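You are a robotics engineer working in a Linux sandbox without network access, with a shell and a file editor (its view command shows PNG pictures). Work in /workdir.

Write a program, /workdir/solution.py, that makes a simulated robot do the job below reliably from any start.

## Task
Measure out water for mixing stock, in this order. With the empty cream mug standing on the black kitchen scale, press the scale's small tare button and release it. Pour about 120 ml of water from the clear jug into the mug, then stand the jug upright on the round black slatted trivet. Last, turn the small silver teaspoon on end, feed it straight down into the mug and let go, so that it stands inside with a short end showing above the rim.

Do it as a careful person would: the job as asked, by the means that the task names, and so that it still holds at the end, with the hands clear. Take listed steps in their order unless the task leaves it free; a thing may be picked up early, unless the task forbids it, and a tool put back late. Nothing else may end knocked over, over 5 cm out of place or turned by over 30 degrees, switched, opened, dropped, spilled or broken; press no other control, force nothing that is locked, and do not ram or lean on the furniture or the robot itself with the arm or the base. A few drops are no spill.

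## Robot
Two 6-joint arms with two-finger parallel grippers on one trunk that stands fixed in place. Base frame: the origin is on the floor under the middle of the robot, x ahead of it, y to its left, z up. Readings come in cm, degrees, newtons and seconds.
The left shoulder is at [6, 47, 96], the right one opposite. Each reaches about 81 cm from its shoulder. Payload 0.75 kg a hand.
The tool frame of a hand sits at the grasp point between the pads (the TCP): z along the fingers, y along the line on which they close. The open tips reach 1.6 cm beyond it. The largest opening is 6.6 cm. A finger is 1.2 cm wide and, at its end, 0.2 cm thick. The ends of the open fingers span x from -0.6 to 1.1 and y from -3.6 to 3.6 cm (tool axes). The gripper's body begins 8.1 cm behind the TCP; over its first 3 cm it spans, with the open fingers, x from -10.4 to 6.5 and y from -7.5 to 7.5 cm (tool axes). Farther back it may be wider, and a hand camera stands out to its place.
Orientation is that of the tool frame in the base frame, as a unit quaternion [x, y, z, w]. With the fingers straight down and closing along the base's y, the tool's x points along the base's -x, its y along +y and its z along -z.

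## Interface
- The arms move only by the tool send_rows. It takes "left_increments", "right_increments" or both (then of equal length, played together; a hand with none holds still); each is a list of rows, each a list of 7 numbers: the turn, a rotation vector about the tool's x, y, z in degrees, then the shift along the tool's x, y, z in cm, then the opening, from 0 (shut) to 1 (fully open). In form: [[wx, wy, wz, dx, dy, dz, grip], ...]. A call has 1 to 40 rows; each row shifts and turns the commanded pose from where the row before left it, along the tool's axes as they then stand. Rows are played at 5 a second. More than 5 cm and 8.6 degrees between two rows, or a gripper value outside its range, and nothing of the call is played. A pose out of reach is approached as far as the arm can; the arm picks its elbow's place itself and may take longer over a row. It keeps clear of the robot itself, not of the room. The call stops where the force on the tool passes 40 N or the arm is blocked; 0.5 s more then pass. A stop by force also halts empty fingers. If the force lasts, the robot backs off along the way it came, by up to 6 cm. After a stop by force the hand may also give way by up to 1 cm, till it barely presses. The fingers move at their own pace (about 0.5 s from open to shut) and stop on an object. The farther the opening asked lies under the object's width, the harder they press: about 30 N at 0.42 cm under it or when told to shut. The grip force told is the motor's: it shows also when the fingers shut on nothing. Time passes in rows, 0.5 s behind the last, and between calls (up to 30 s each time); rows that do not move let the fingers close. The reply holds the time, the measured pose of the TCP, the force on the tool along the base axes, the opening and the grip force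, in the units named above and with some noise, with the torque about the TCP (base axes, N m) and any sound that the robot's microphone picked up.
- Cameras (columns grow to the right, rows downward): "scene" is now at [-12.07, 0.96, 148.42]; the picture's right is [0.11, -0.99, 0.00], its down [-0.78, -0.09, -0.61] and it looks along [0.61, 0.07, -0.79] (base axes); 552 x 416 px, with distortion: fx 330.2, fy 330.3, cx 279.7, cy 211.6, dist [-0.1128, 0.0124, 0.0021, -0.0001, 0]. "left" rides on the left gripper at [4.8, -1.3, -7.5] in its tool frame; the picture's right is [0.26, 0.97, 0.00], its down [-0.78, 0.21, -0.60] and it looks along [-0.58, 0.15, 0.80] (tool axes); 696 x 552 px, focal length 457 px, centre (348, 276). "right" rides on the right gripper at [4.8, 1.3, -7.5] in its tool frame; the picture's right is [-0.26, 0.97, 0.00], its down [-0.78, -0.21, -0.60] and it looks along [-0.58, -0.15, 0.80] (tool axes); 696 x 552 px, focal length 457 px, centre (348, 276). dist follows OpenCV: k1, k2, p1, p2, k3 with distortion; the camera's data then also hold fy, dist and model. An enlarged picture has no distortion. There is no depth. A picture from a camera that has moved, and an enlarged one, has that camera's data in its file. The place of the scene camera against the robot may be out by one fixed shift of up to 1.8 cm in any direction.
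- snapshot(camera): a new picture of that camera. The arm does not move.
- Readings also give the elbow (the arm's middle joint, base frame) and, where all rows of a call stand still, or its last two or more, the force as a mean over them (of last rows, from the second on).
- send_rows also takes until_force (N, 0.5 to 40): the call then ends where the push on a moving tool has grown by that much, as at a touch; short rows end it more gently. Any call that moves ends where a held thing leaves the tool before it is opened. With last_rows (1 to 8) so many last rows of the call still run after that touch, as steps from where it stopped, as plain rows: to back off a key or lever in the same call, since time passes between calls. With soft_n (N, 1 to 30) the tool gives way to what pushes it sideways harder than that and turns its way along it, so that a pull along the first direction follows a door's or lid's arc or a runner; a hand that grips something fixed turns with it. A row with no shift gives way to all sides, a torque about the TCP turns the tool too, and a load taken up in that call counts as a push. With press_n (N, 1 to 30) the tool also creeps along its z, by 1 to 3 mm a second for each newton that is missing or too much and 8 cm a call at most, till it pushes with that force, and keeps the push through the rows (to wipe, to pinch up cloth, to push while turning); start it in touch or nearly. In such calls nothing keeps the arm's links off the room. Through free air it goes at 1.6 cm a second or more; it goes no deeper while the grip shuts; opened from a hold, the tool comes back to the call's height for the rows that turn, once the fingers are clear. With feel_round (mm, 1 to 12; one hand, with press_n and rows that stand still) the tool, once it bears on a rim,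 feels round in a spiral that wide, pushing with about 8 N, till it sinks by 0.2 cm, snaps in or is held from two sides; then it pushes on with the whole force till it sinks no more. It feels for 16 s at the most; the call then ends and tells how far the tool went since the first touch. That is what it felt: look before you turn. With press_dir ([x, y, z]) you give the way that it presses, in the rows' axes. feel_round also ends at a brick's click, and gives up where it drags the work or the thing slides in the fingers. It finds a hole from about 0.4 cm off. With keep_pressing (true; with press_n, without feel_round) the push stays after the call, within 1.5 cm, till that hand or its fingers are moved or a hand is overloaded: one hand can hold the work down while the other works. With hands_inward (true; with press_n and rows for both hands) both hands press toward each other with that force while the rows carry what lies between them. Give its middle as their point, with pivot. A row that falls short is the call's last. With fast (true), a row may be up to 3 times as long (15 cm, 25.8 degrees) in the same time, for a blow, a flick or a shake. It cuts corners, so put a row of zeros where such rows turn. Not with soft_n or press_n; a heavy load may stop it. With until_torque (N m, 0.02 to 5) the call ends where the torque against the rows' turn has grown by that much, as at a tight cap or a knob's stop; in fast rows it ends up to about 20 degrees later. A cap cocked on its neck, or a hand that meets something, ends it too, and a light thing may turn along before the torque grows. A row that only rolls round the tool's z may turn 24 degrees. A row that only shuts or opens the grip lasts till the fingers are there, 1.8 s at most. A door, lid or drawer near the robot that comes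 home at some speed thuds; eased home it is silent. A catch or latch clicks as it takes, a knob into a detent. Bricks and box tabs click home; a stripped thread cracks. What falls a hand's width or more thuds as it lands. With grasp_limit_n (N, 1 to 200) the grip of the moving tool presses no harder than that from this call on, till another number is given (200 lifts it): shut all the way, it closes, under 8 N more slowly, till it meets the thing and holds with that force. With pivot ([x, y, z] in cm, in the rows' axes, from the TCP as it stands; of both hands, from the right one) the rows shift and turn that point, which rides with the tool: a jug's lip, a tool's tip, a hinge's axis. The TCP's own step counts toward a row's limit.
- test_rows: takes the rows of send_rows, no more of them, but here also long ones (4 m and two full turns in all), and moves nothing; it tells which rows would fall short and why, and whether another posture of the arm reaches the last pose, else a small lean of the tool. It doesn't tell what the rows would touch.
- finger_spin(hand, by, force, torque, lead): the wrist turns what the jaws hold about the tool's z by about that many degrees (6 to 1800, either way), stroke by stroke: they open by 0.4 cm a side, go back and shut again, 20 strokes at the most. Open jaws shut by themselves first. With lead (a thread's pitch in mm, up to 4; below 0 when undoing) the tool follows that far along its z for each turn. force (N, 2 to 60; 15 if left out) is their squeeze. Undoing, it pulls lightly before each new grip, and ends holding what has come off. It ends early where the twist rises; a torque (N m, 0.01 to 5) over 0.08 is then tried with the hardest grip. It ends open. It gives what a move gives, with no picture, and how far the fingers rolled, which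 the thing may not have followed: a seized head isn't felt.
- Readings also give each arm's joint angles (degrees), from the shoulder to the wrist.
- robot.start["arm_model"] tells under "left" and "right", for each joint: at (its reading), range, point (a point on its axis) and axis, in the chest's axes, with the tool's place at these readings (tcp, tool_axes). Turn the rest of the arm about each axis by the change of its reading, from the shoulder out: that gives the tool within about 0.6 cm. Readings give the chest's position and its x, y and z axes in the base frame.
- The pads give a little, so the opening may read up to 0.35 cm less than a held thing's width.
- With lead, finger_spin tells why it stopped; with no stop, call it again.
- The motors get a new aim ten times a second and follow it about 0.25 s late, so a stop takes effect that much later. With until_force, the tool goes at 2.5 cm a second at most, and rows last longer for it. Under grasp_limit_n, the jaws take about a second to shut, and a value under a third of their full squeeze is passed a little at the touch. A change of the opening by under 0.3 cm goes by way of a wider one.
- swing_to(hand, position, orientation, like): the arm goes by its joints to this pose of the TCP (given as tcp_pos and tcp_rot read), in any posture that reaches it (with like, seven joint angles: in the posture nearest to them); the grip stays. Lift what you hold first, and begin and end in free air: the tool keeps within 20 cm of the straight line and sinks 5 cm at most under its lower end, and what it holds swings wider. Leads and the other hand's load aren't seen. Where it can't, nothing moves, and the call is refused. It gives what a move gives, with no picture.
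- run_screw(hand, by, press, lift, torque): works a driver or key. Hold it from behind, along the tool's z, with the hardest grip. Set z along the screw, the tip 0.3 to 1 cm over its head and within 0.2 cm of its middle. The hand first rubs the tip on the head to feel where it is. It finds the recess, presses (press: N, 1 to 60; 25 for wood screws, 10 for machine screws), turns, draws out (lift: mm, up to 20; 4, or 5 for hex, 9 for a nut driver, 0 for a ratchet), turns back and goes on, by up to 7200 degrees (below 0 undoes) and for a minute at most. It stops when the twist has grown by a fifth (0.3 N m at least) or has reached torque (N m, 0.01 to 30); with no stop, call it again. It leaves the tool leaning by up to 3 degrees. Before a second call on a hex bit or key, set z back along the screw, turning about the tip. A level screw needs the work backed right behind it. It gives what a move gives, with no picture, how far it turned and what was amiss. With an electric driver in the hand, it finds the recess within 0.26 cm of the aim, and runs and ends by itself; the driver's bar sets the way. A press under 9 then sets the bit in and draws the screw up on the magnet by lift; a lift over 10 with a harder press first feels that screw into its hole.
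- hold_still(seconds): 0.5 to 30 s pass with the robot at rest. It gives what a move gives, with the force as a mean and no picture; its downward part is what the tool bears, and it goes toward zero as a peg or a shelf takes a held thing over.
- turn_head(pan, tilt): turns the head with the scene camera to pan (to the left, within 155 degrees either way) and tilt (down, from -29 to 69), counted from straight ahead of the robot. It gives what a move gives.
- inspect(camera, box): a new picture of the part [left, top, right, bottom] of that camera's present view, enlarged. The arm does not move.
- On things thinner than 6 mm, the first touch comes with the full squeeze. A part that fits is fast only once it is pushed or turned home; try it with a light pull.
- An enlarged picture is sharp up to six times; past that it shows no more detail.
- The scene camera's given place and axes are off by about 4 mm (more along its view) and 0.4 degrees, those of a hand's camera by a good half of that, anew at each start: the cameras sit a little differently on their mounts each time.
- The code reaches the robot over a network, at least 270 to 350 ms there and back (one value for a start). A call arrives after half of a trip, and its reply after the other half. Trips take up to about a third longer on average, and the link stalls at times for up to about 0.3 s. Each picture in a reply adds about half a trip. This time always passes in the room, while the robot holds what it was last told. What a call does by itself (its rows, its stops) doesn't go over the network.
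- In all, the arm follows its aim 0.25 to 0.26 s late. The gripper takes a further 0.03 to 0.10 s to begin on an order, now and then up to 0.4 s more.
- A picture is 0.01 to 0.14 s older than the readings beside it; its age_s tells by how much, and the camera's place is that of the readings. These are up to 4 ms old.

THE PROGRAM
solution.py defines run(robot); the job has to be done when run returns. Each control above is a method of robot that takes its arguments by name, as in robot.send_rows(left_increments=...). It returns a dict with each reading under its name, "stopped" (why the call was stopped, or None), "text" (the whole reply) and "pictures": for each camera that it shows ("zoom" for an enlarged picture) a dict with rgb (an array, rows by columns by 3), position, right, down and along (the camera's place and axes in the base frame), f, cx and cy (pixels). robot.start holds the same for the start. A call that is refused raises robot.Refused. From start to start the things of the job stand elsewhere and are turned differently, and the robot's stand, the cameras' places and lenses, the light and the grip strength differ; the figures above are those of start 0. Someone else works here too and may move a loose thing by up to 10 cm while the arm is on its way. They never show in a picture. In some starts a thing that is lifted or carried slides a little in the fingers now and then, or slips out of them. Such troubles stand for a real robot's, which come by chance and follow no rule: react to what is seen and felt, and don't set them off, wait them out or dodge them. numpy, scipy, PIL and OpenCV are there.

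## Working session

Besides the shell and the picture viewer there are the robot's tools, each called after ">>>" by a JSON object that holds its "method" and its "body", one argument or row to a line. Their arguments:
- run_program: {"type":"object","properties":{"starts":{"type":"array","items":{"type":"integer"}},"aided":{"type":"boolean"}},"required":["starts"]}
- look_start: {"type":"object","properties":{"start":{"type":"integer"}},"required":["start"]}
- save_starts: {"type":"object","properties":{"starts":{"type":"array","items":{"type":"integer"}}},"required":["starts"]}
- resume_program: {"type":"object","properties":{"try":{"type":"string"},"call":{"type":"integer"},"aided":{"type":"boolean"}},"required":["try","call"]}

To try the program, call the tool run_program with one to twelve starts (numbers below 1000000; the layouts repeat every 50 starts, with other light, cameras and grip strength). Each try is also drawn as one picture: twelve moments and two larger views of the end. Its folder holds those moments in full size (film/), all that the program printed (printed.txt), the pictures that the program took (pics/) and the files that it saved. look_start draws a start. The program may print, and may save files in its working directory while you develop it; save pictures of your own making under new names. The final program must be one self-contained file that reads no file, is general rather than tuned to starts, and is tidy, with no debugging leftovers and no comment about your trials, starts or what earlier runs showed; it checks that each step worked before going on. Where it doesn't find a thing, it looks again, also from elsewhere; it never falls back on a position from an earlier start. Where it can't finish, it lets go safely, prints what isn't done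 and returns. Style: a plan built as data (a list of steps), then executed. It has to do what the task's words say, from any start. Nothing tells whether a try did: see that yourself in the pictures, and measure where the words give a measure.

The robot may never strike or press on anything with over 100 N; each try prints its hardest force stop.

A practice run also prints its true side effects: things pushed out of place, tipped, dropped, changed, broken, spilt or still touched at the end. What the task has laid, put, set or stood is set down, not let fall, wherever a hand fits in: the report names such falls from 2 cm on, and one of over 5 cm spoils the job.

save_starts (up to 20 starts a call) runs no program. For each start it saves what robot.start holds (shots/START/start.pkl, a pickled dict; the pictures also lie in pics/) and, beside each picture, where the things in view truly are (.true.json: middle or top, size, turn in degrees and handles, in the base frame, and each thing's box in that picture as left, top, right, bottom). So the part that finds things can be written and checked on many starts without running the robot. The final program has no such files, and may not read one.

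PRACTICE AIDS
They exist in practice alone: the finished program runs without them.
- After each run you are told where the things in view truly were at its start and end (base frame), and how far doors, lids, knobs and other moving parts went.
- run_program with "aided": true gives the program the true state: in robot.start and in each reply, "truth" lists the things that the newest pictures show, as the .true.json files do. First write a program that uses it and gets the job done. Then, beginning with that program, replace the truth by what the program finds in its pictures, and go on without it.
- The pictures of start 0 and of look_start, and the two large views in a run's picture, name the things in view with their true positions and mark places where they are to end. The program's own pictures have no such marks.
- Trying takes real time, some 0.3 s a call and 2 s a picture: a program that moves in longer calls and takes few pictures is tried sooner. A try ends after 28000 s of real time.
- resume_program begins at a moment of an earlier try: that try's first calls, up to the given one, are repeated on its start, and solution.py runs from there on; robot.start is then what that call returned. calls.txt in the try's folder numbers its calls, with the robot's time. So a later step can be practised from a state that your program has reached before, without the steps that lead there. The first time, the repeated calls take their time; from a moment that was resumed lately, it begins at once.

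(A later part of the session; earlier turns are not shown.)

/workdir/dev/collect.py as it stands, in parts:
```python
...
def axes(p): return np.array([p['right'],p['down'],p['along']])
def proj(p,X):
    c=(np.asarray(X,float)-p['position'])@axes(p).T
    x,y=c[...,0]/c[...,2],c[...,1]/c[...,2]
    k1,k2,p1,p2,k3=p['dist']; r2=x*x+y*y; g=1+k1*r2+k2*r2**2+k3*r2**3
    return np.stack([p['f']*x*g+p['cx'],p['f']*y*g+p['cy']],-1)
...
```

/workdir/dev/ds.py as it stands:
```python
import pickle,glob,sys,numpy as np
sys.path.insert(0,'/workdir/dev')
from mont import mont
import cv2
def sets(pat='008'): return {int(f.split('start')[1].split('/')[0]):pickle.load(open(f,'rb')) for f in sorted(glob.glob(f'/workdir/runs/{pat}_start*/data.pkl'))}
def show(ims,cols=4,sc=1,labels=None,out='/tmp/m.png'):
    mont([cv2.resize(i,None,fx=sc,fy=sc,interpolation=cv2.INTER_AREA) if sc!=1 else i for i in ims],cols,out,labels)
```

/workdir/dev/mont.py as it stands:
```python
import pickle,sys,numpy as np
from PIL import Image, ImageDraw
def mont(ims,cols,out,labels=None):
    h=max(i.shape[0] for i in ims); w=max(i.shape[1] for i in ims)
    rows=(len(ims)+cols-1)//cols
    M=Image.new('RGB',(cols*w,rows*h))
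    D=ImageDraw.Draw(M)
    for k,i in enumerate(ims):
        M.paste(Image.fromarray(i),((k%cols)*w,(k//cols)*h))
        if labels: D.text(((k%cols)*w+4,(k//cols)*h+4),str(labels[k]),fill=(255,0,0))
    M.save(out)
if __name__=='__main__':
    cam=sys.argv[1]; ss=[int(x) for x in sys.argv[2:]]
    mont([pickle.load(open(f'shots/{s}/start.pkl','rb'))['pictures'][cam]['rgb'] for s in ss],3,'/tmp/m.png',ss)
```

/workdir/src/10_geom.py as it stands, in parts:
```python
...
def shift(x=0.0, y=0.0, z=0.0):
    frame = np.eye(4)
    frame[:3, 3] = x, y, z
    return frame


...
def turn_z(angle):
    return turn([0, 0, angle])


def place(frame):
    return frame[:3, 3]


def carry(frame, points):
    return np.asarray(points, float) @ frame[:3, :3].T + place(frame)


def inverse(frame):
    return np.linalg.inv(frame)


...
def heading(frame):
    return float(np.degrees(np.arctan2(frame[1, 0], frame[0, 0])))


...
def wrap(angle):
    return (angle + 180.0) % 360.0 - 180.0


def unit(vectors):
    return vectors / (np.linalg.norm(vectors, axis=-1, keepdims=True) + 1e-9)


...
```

View /tmp/m1.png

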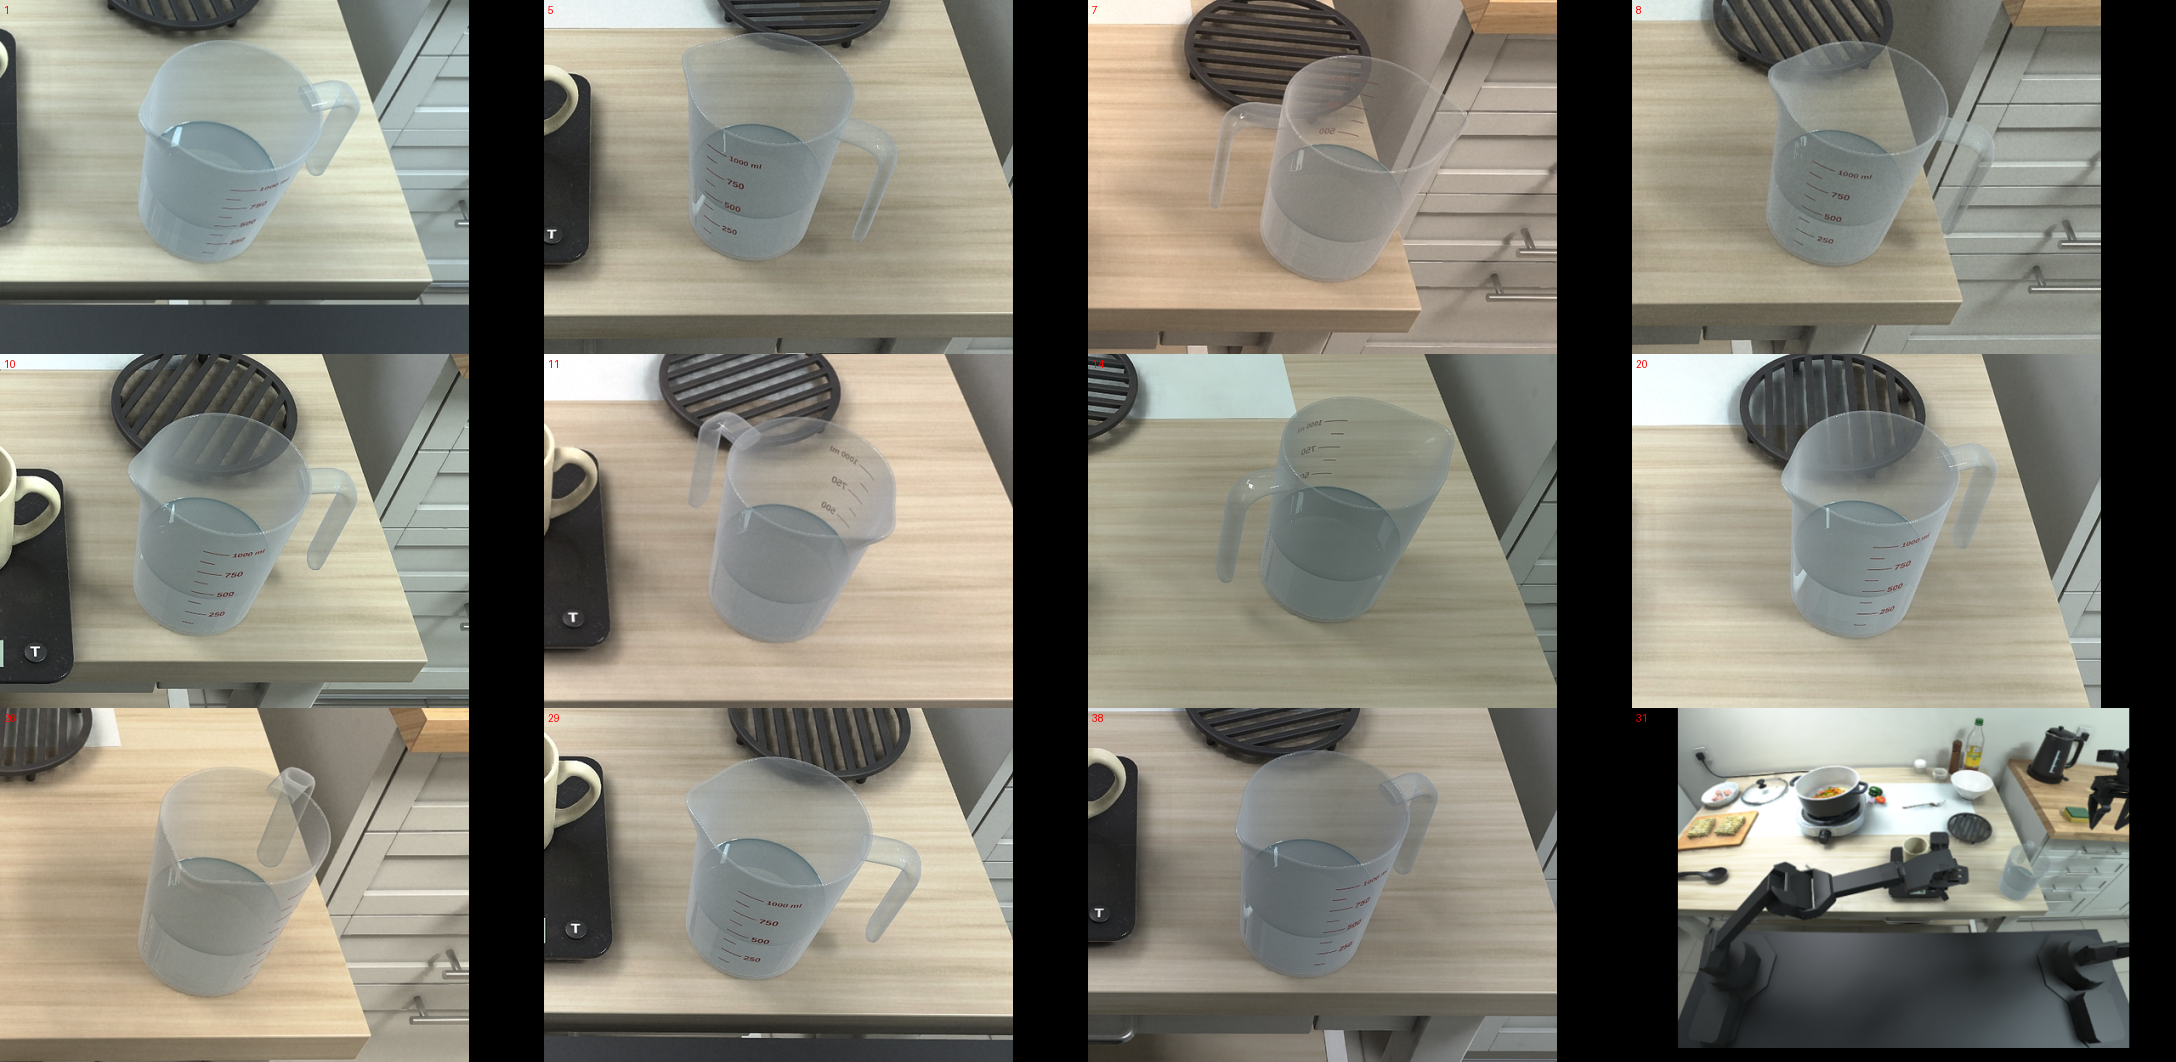

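View /tmp/m.png

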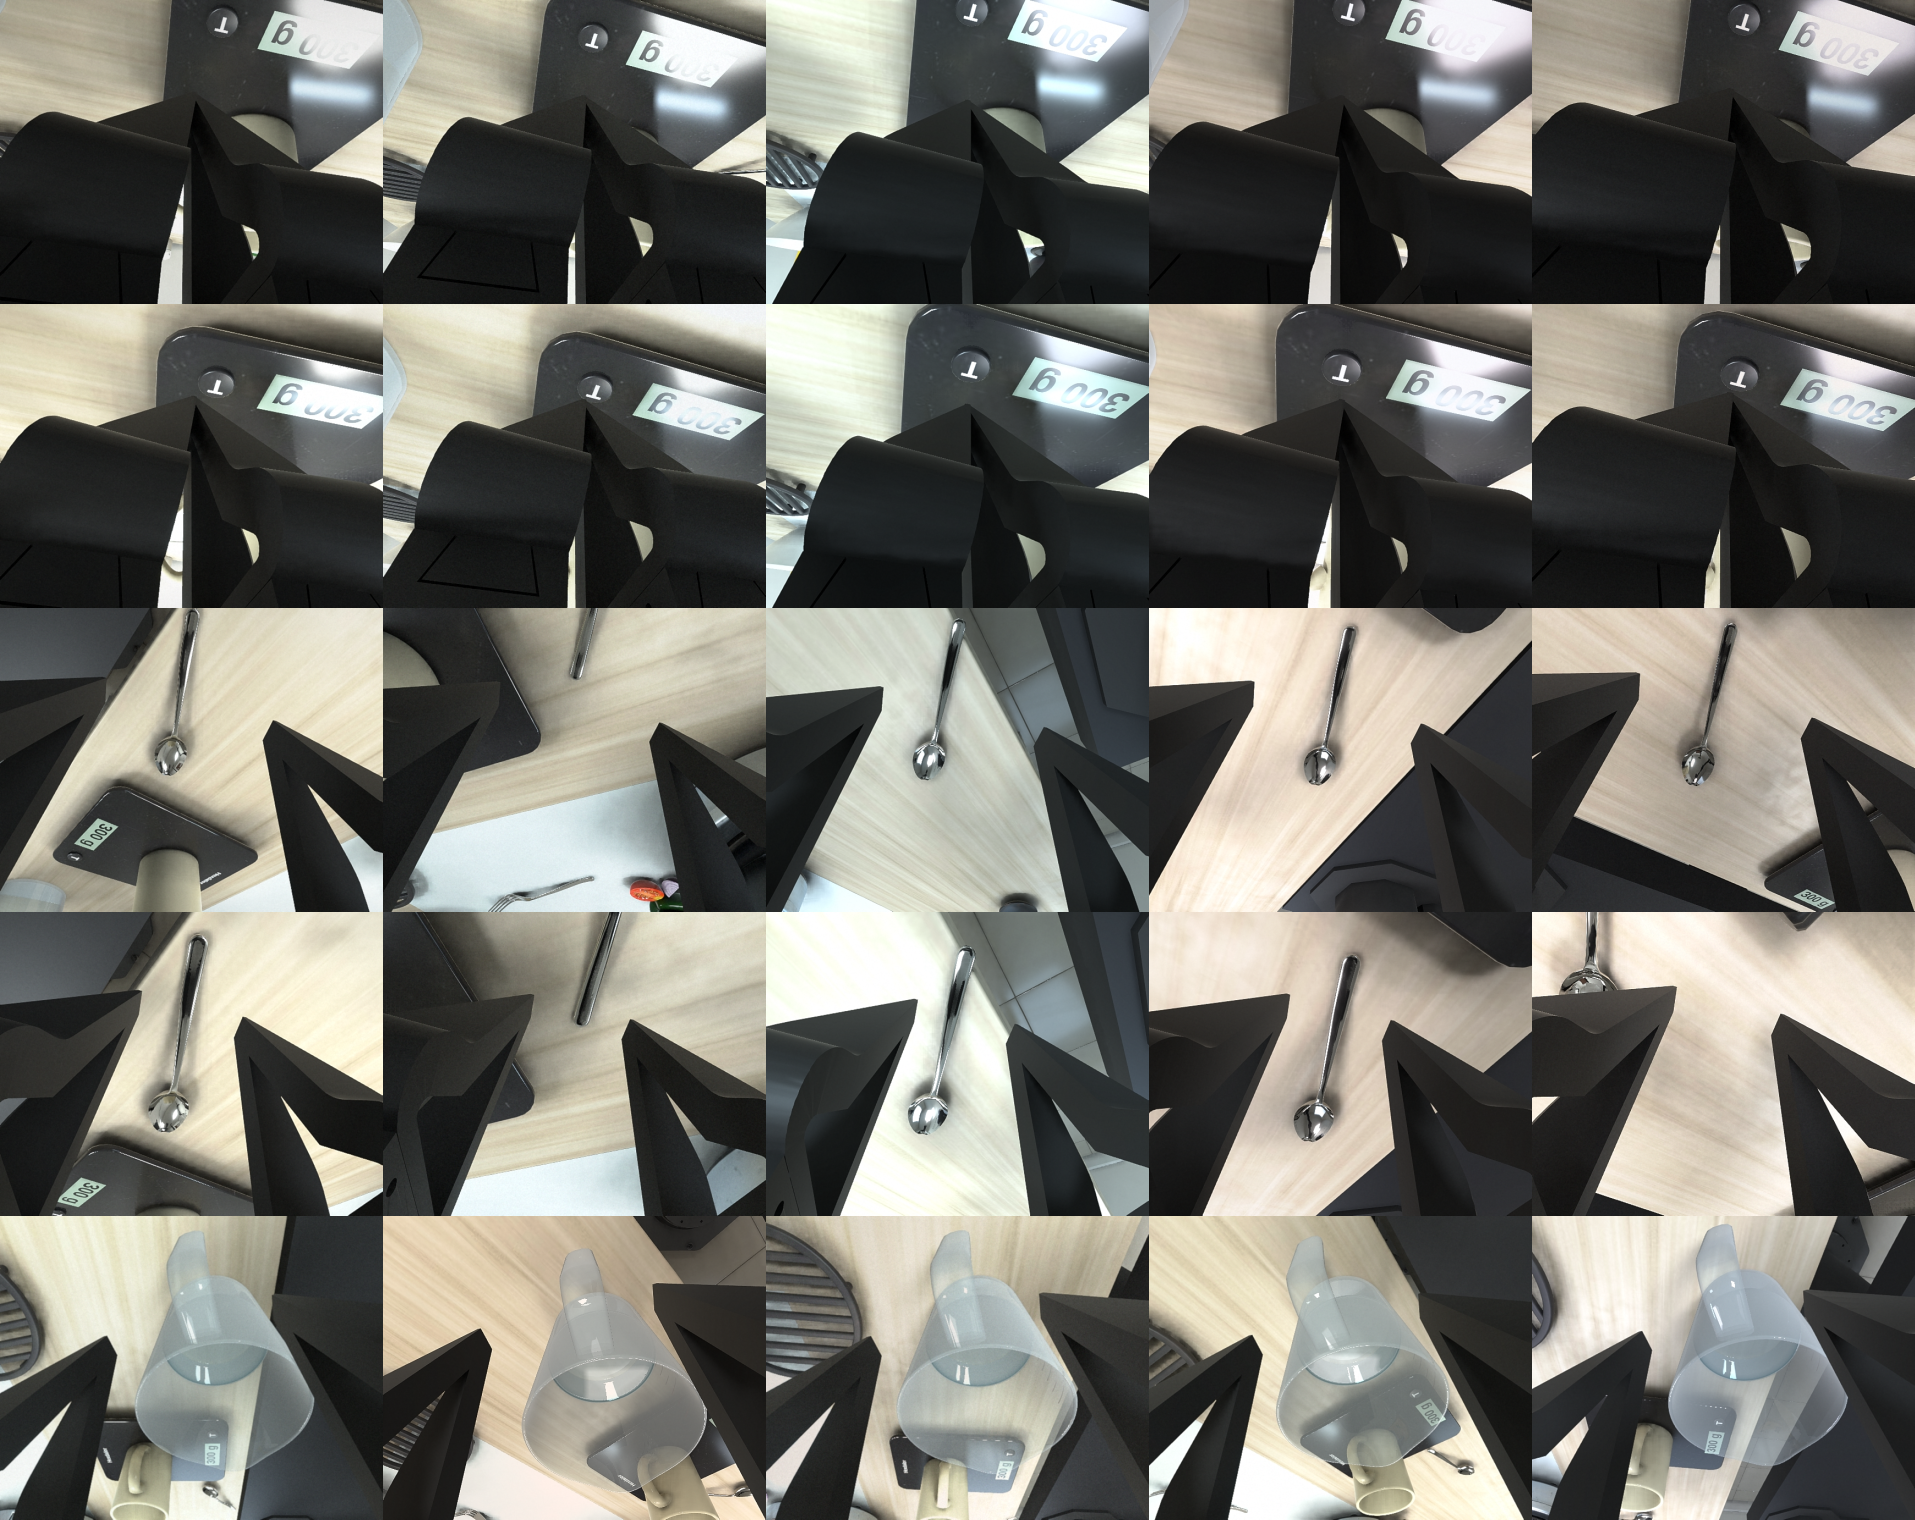

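```bash
cd /workdir; cat > src/20_view.py <<'E'
# ---------------------------------------------------------------- pictures

COLOUR_PLANES = np.float32([[0.33, -0.75, 0.9], [0.33, -0.75, -0.9], [0.33, 1.5, 0.0]])


class View:
    """A picture with its camera; hulls are the robot's parts that may hide things in it."""

    def __init__(self, picture, hulls=()):
        self.rgb = np.asarray(picture["rgb"])
        self.size = np.array(self.rgb.shape[1::-1])
        self.eye = np.asarray(picture["position"], float)
        self.axes = np.array([picture["right"], picture["down"], picture["along"]], float)
        self.focal = np.array([picture["f"], picture.get("fy", picture["f"])])
        self.centre = np.array([picture["cx"], picture["cy"]]) - 0.5
        self.dist = picture.get("dist")
        self.hulls = hulls
        self.fields = {}

    def project(self, points):
        local = (np.asarray(points, float) - self.eye) @ self.axes.T
        flat = local[..., :2] / np.maximum(local[..., 2:], 0.5)
        if self.dist is not None:
            square = np.minimum((flat**2).sum(-1, keepdims=True), 2.5)
            flat = flat * (1 + self.dist[0] * square + self.dist[1] * square**2)
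        return flat * self.focal + self.centre

    def on_level(self, pixels, height):
        """Where the rays through these pixels of an undistorted picture meet a level plane."""
        flat = (np.asarray(pixels, float) - self.centre) / self.focal
        rays = flat @ self.axes[:2] + self.axes[2]
        return self.eye + rays * (height - self.eye[2]) / rays[..., 2:]

    def pixels_per_cm(self, point):
        return self.focal[0] / max((np.asarray(point) - self.eye) @ self.axes[2], 1.0)

    @staticmethod
    def sample(image, pixels):
        grid = np.clip(pixels, -1e4, 1e4).astype(np.float32)
        return cv2.remap(image, grid[..., 0], grid[..., 1], cv2.INTER_LINEAR)

    def flattened(self, frame, length, width, cell):
        """The frame's xy plane as seen from above: rows run along its x and columns along its y."""
        rows, columns = np.meshgrid(np.arange(cell - length, length, 2 * cell) / 2,
                                    np.arange(cell - width, width, 2 * cell) / 2, indexing="ij")
        points = carry(frame, np.dstack([rows, columns, 0 * rows]))
        return self.sample(self.rgb, self.project(points)).astype(np.float32), points

    @cached_property
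    def open_part(self):
        """1 where the picture is neither its border nor covered by the robot."""
        mask = np.zeros(self.rgb.shape[:2], np.uint8)
        mask[3:-3, 3:-3] = 1
        for hull in self.hulls:
            ahead = hull[(hull - self.eye) @ self.axes[2] > 1.0]
            if len(ahead) > 3:
                corners = cv2.convexHull(np.clip(self.project(ahead), -1e4, 1e4).astype(np.int32))
                cv2.fillConvexPoly(mask, corners, 0)
        return cv2.erode(mask, np.ones((9, 9), np.uint8)).astype(np.float32)

    @cached_property
    def edges(self):
        """Thin edges as doubled-angle vectors; faint and strong edges come out nearly equally long."""
        planes = cv2.GaussianBlur(self.rgb.astype(np.float32), (0, 0), 1.0) @ COLOUR_PLANES
        across = cv2.Sobel(planes, cv2.CV_32F, 1, 0, scale=0.125)
        down = cv2.Sobel(planes, cv2.CV_32F, 0, 1, scale=0.125)
        doubled = np.dstack([(across**2 - down**2).sum(2), 2 * (across * down).sum(2)])
        power = np.hypot(doubled[..., 0], doubled[..., 1])
        angle = np.arctan2(doubled[..., 1], doubled[..., 0]) / 2
        grid = np.dstack(np.meshgrid(np.arange(self.size[0]), np.arange(self.size[1])))
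        normal = np.dstack([np.cos(angle), np.sin(angle)])
        crest = (power >= self.sample(power, grid + normal)) & (power > self.sample(power, grid - normal))
        floor = 4 * np.median(power) + 0.5
        return (doubled * (crest * self.open_part / (power + floor))[..., None]).astype(np.float32)

    def agreement(self, pixels, normals, blur):
        """About 1 where an edge with that normal lies within blur pixels, 0 or less where none does."""
        if blur not in self.fields:
            self.fields[blur] = cv2.GaussianBlur(self.edges, (0, 0), blur) * np.float32(2.5 * blur)
        field = self.sample(self.fields[blur], pixels)
        cosine, sine = normals[..., 0], normals[..., 1]
        along = field[..., 0] * (cosine**2 - sine**2) + field[..., 1] * 2 * cosine * sine
        askew = field[..., 1] * (cosine**2 - sine**2) - field[..., 0] * 2 * cosine * sine
        return np.clip(along - 0.7 * np.abs(askew), -0.15, 1.0)

    def trace(self, points, tangents):
        """Pixels and picture normals of points on curves."""
        pixels = self.project(points)
        along = unit(self.project(points + 0.05 * tangents) - pixels)
        return pixels, along[..., ::-1] * [1, -1]


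def scan(view, outline, frames, blur, thin=1):
    """How well an outline, as it looks in the first frame, matches the picture in each of the frames."""
    points, tangents = (part[::thin] for part in outline(carry(inverse(frames[0]), view.eye)))
    scores = []
    for first in range(0, len(frames), 2000):
        turns, places = frames[first:first + 2000, :3, :3], frames[first:first + 2000, None, :3, 3]
        pixels, normals = view.trace(points @ turns.swapaxes(1, 2) + places, tangents @ turns.swapaxes(1, 2))
        seen = view.sample(view.open_part, pixels).sum(1)
        scores.append(view.agreement(pixels, normals, blur).sum(1) / np.maximum(seen, 0.4 * len(points)))
    return np.concatenate(scores)


def displaced(frame, pivot, changes):
    """The frame after each change: a turn about the pivot in degrees, then a shift, in base axes."""
    changes = np.atleast_2d(changes)
    moves = np.tile(np.eye(4), (len(changes), 1, 1))
    moves[:, :3, :3] = Rotation.from_rotvec(changes[:, :3], degrees=True).as_matrix()
    moves[:, :3, 3] = pivot - moves[:, :3, :3] @ pivot + changes[:, 3:]
    return moves @ frame


def refine(view, outline, guess, pivot, spread, change, reach):
    """Pulls the outline onto the nearest edges, held to the guess by its spread; gives the change."""
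    for window in np.geomspace(max(reach, 1.5), 1.5, 9):
        frame = displaced(guess, pivot, change)[0]
        points, tangents = outline(carry(inverse(frame), view.eye))
        points = carry(frame, points)
        pixels, normals = view.trace(points, tangents @ frame[:3, :3].T)
        steps = np.arange(-int(2.5 * window) - 1, int(2.5 * window) + 2)
        match = view.agreement(pixels[:, None] + steps[:, None] * normals[:, None], normals[:, None], 0.8)
        votes = np.maximum(match, 0)**2 * np.exp(-0.5 * (steps / window)**2)
        total = votes.sum(1) + 1e-6
        offsets = votes @ steps / total
        scatter = votes @ steps**2 / total - offsets**2
        weights = total / (total + 0.5) / (scatter + 0.3 * window**2 + 0.3 * offsets**2) / 6
        nudges = displaced(np.eye(4), pivot + change[3:], np.diag(0.01 * spread))
        slopes = np.array([((view.project(carry(nudge, points)) - pixels) * normals).sum(1) * 100
                           for nudge in nudges])
        held = change / np.maximum(spread, 1e-9)
        change = change + spread * np.linalg.solve((slopes * weights) @ slopes.T + np.eye(6),
                                                   (slopes * weights) @ offsets - held)
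    return change


def locate(view, outline, guess, spread, pivot=None, draws=1500):
    """The best fitting frame near the guess and its match; spread holds three angles and three lengths."""
    spread = np.asarray(spread, float)
    pivot = place(guess) if pivot is None else pivot
    blur = float(np.clip(round(0.25 * view.pixels_per_cm(pivot)), 2, 8))
    scaled = np.vstack([np.zeros(6), np.random.default_rng(0).normal(size=(draws, 6))]) * (spread > 0)
    scores = scan(view, outline, displaced(guess, pivot, scaled * spread), blur, thin=2)
    fits = []
    for index in np.argsort(0.003 * (scaled**2).sum(1) - scores)[:5]:
        change = refine(view, outline, guess, pivot, spread, scaled[index] * spread, 1.5 * blur)
        frames = displaced(guess, pivot, change)
        match = scan(view, outline, frames, 1.5)[0]
        fits.append((match - 0.003 * ((change / np.maximum(spread, 1e-9))**2).sum(), frames[0], match))
    return max(fits, key=lambda fit: fit[0])[1:]

E
cat > src/30_shapes.py <<'E'
# ---------------------------------------------------------------- shapes of the things
# An outline takes the eye's place in the thing's own frame and gives points and tangents of its edges.

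TABLE = 85.0
JUG_RIM, JUG_FOOT, JUG_HEIGHT, JUG_SPOUT = 6.0, 5.0, 14.5, 1.15
JUG_LIP = np.array([-JUG_RIM - JUG_SPOUT, 0, JUG_HEIGHT])
JUG_HANDLE = np.array([[6.2, 13.45, 0.5, 1.0], [7.0, 13.45, 0.5, 1.0], [7.8, 13.45, 0.5, 1.0], [8.6, 13.3, 0.52, 1.05],
                       [9.3, 12.8, 0.55, 1.1], [9.65, 12.0, 0.55, 1.1], [9.7, 11.0, 0.55, 1.1],
                       [9.55, 8.0, 0.55, 1.1], [9.4, 5.0, 0.5, 1.0], [9.3, 3.0, 0.45, 0.85]])
MUG_RADIUS, MUG_BORE, MUG_HEIGHT, MUG_FLOOR = 3.9, 3.45, 9.5, 0.7
SCALE_HEIGHT, SCALE_LENGTH, SCALE_WIDTH = 1.8, 22.0, 17.0
DISPLAY = shift(-8.6, 0, SCALE_HEIGHT + 0.05)
DISPLAY_HEIGHT, DISPLAY_WIDTH = 2.4, 6.0
BUTTON = shift(-8.6, -5.5, SCALE_HEIGHT + 0.3)
TRIVET_RADIUS, TRIVET_HEIGHT = 9.0, 1.8
SPOON_LENGTH = 14.0


def curve(points, spacing):
    """Evenly spaced rows along a chain of rows whose first three columns are a place, with its tangents."""
    points = np.asarray(points, float)
    run = np.concatenate([[0], np.cumsum(np.linalg.norm(np.diff(points[:, :3], axis=0), axis=1))])
    stops = np.linspace(0, run[-1], max(int(run[-1] / spacing), 1) + 1)
    even = np.column_stack([np.interp(stops, run, column) for column in points.T])
    return (even[1:] + even[:-1]) / 2, unit(np.diff(even[:, :3], axis=0))


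def ring(radius, height, angles):
    angles = np.radians(angles)
    return np.column_stack([radius * np.cos(angles), radius * np.sin(angles), height + 0 * angles])


def joined(*curves):
    return tuple(np.vstack(parts) for parts in zip(*curves))


FULL_TURN = np.arange(0, 361, 5.0)


def cone_edges(eye, foot, top, height, spacing):
    """The two flanks and the near side of the foot of an upright cone."""
    facing = np.degrees(np.arctan2(eye[1], eye[0]))
    half = np.degrees(np.arccos(np.clip((foot + (top - foot) * eye[2] / height) / np.hypot(*eye[:2]), -0.9, 0.98)))
    flanks = [curve(np.vstack([ring(foot, 0.3, [angle]), ring(top, height, [angle])]), spacing)
              for angle in (facing - half, facing + half)]
    return joined(*flanks, curve(ring(foot, 0.25, facing + np.linspace(-half, half, 24)), spacing))


def jug_body_outline(eye):
    return joined(curve(ring(JUG_RIM - 0.05, JUG_HEIGHT, FULL_TURN), 0.6),
                  cone_edges(eye, JUG_FOOT, JUG_RIM - 0.05, JUG_HEIGHT - 0.7, 0.6))


def jug_handle_outline(eye):
    out, up, thick, wide = JUG_HANDLE.T
    spine, tangents = curve(np.column_stack([out, 0 * out, up, thick, wide]), 0.4)
    across = np.cross(tangents, [0, 1, 0]) * spine[:, 3:4]
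    sideways = np.array([0, 1, 0]) * spine[:, 4:5]
    outward = np.cross(tangents, eye - spine[:, :3])
    share = unit(np.column_stack([(across * outward).sum(1), (sideways * outward).sum(1)]))
    bulge = across * share[:, :1] + sideways * share[:, 1:]
    return joined((spine[:, :3] + bulge, tangents), (spine[:, :3] - bulge, tangents))


def jug_outline(eye):
    radius = JUG_RIM + JUG_SPOUT * np.exp(-((FULL_TURN - 180) / 19)**2)
    return joined(curve(ring(radius, JUG_HEIGHT - 0.05, FULL_TURN), 0.5),
                  cone_edges(eye, JUG_FOOT, JUG_RIM - 0.05, JUG_HEIGHT - 0.7, 0.5), jug_handle_outline(eye))


def mug_outline(eye):
    return joined(curve(ring(MUG_RADIUS - 0.05, MUG_HEIGHT - 0.1, FULL_TURN), 0.5),
                  curve(ring(MUG_BORE, MUG_HEIGHT - 0.1, FULL_TURN), 0.5),
                  cone_edges(eye, MUG_RADIUS - 0.1, MUG_RADIUS, MUG_HEIGHT - 0.3, 0.5))


def trivet_outline(eye):
    return joined(curve(ring(TRIVET_RADIUS - 0.05, TRIVET_HEIGHT - 0.3, FULL_TURN), 0.6))


def rectangle(frame, length, width, corner, spacing):
    x, y = length / 2, width / 2
    sides = [[(-x, corner - y, 0), (-x, y - corner, 0)], [(x, corner - y, 0), (x, y - corner, 0)],
             [(corner - x, -y, 0), (x - corner, -y, 0)], [(corner - x, y, 0), (x - corner, y, 0)]]
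    return joined(*[curve(carry(frame, side), spacing) for side in sides])


def display_outline(eye):
    return rectangle(DISPLAY, DISPLAY_HEIGHT, DISPLAY_WIDTH, 0.1, 0.25)


def scale_outline(eye):
    return joined(display_outline(eye), rectangle(shift(z=SCALE_HEIGHT - 0.3), SCALE_LENGTH, SCALE_WIDTH, 2.0, 0.7))

E
cat > src/00_head.py <<'E'
from functools import cached_property

import cv2
import numpy as np
from scipy.spatial.transform import Rotation

E
cat > dev/L.py <<'E'
import glob,sys
sys.path.insert(0,'/workdir/dev')
for _f in sorted(glob.glob('/workdir/src/*.py')): exec(open(_f).read())
from ds import sets,show
import time,pickle,json
np.set_printoptions(precision=2, suppress=True, linewidth=170)
def draw(view,outline,frame,col=(255,0,0),im=None):
    im=view.rgb.copy() if im is None else im
    p,t=outline(carry(inverse(frame),view.eye))
    for u in view.project(carry(frame,p)): cv2.circle(im,(int(round(u[0]*8)),int(round(u[1]*8))),7,col,-1,cv2.LINE_AA,3)
    return im
def tjug(T): j=T['water jug']; return shift(*j['centre'][:2],j['foot_top_z'][0])@turn_z(j['yaw'])@shift(-1.65)
def tscale(T): return shift(*T['kitchen scale']['centre'][:2],85)
def tmug(T): m=T['mug']; return shift(*m['centre'][:2],86.8)@turn_z(m['yaw'])@shift(-1.85)
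def ttriv(T): return shift(*T['trivet']['centre'][:2],85)
def tspoon(T): m=T['teaspoon']; return shift(*m['centre'][:2],85)@turn_z(m['yaw'])
E
python3 - <<'E'
exec(open('dev/L.py').read())
D=sets(); ims=[]
for k in sorted(D):
    d=D[k]; out=[]
    for lab,o,tf,sp in (('scale',scale_outline,tscale,[0,0,2,1,1,1]),('scale',mug_outline,tmug,[0,0,0,1,1,0]),('trivet',trivet_outline,ttriv,[0,0,0,1,1,0]),('jug',jug_outline,tjug,[0,0,6,1,1,0])):
        v=View(d[lab]['pic']); g=tf(d[lab]['T']); t=time.time(); f,m=locate(v,o,g,sp); t=time.time()-t
        out.append(f"{place(f)-place(g)} {wrap(heading(f)-heading(g)):.1f} m{m:.2f}")
        if k in (8,14): ims.append(draw(v,o,f))
        if lab=='jug' and k in (7,8,14,26): ims.append(np.dstack([np.uint8(np.hypot(*v.edges.transpose(2,0,1))*255)]*3))
    print(k,' | '.join(out),'%.2fs'%t)
show(ims,4,1)
E
```

```text
1 [0.43 0.08 2.03] -0.0 m0.80 | [2.11 0.23 0.  ] 0.0 m0.44 | [ 3.11 -0.35  0.  ] 0.0 m0.47 | [ 1.85 -1.14  0.  ] -0.8 m0.46 0.17s
5 [0.03 0.32 1.9 ] 0.4 m0.80 | [2.   0.72 0.  ] 0.0 m0.46 | [ 2.76 -0.67  0.  ] 0.0 m0.50 | [ 1.78 -0.64  0.  ] 2.5 m0.51 0.14s
7 [ 0.09 -0.31  0.85] -0.2 m0.80 | [ 0.79 -0.29  0.  ] 0.0 m0.60 | [ 0.56 -0.91  0.  ] 0.0 m0.37 | [ 0.72 -0.4   0.  ] 0.6 m0.65 0.13s
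8 [0.44 0.12 0.97] 0.4 m0.77 | [1.29 0.21 0.  ] 0.0 m0.56 | [ 1.8  -0.26  0.  ] 0.0 m0.34 | [ 1.36 -0.54  0.  ] 0.6 m0.54 0.13s
10 [-0.48  0.32  0.66] 0.0 m0.82 | [0.  0.3 0. ] 0.0 m0.61 | [ 0.25 -0.08  0.  ] 0.0 m0.56 | [ 0.24 -0.19  0.  ] -0.6 m0.55 0.13s
11 [0.17 0.14 0.69] 0.2 m0.79 | [0.8  0.07 0.  ] 0.0 m0.58 | [ 1.23 -0.4   0.  ] 0.0 m0.42 | [ 1.07 -0.14  0.  ] 0.1 m0.50 0.12s
14 [ 0.45 -0.24  0.87] 0.2 m0.79 | [ 1.28 -0.18  0.  ] 0.0 m0.59 | [ 1.78 -0.41  0.  ] 0.0 m0.53 | [ 1.41 -0.56  0.  ] -0.8 m0.49 0.13s
20 [-0.25 -0.95  0.85] -0.2 m0.82 | [ 0.52 -0.71  0.  ] 0.0 m0.55 | [ 0.95 -1.16  0.  ] 0.0 m0.44 | [ 0.89 -1.4   0.  ] -1.9 m0.46 0.12s
26 [-0.12  0.19  1.09] 0.4 m0.79 | [0.98 0.3  0.  ] 0.0 m0.56 | [ 1.58 -0.21  0.  ] 0.0 m0.52 | [ 1.14 -0.67  0.  ] 0.8 m0.53 0.12s
29 [-0.75 -0.28  1.8 ] -0.3 m0.81 | [ 0.72 -0.22  0.  ] 0.0 m0.48 | [ 0.73 -0.86  0.  ] 0.0 m0.49 | [ 0.33 -1.41  0.  ] -0.5 m0.51 0.13s
38 [ 0.97 -0.42  1.71] -0.4 m0.80 | [ 2.74 -0.14  0.  ] 0.0 m0.47 | [ 3.46 -0.78  0.  ] 0.0 m0.50 | [ 2.32 -1.18  0.  ] -1.7 m0.43 0.14s
```

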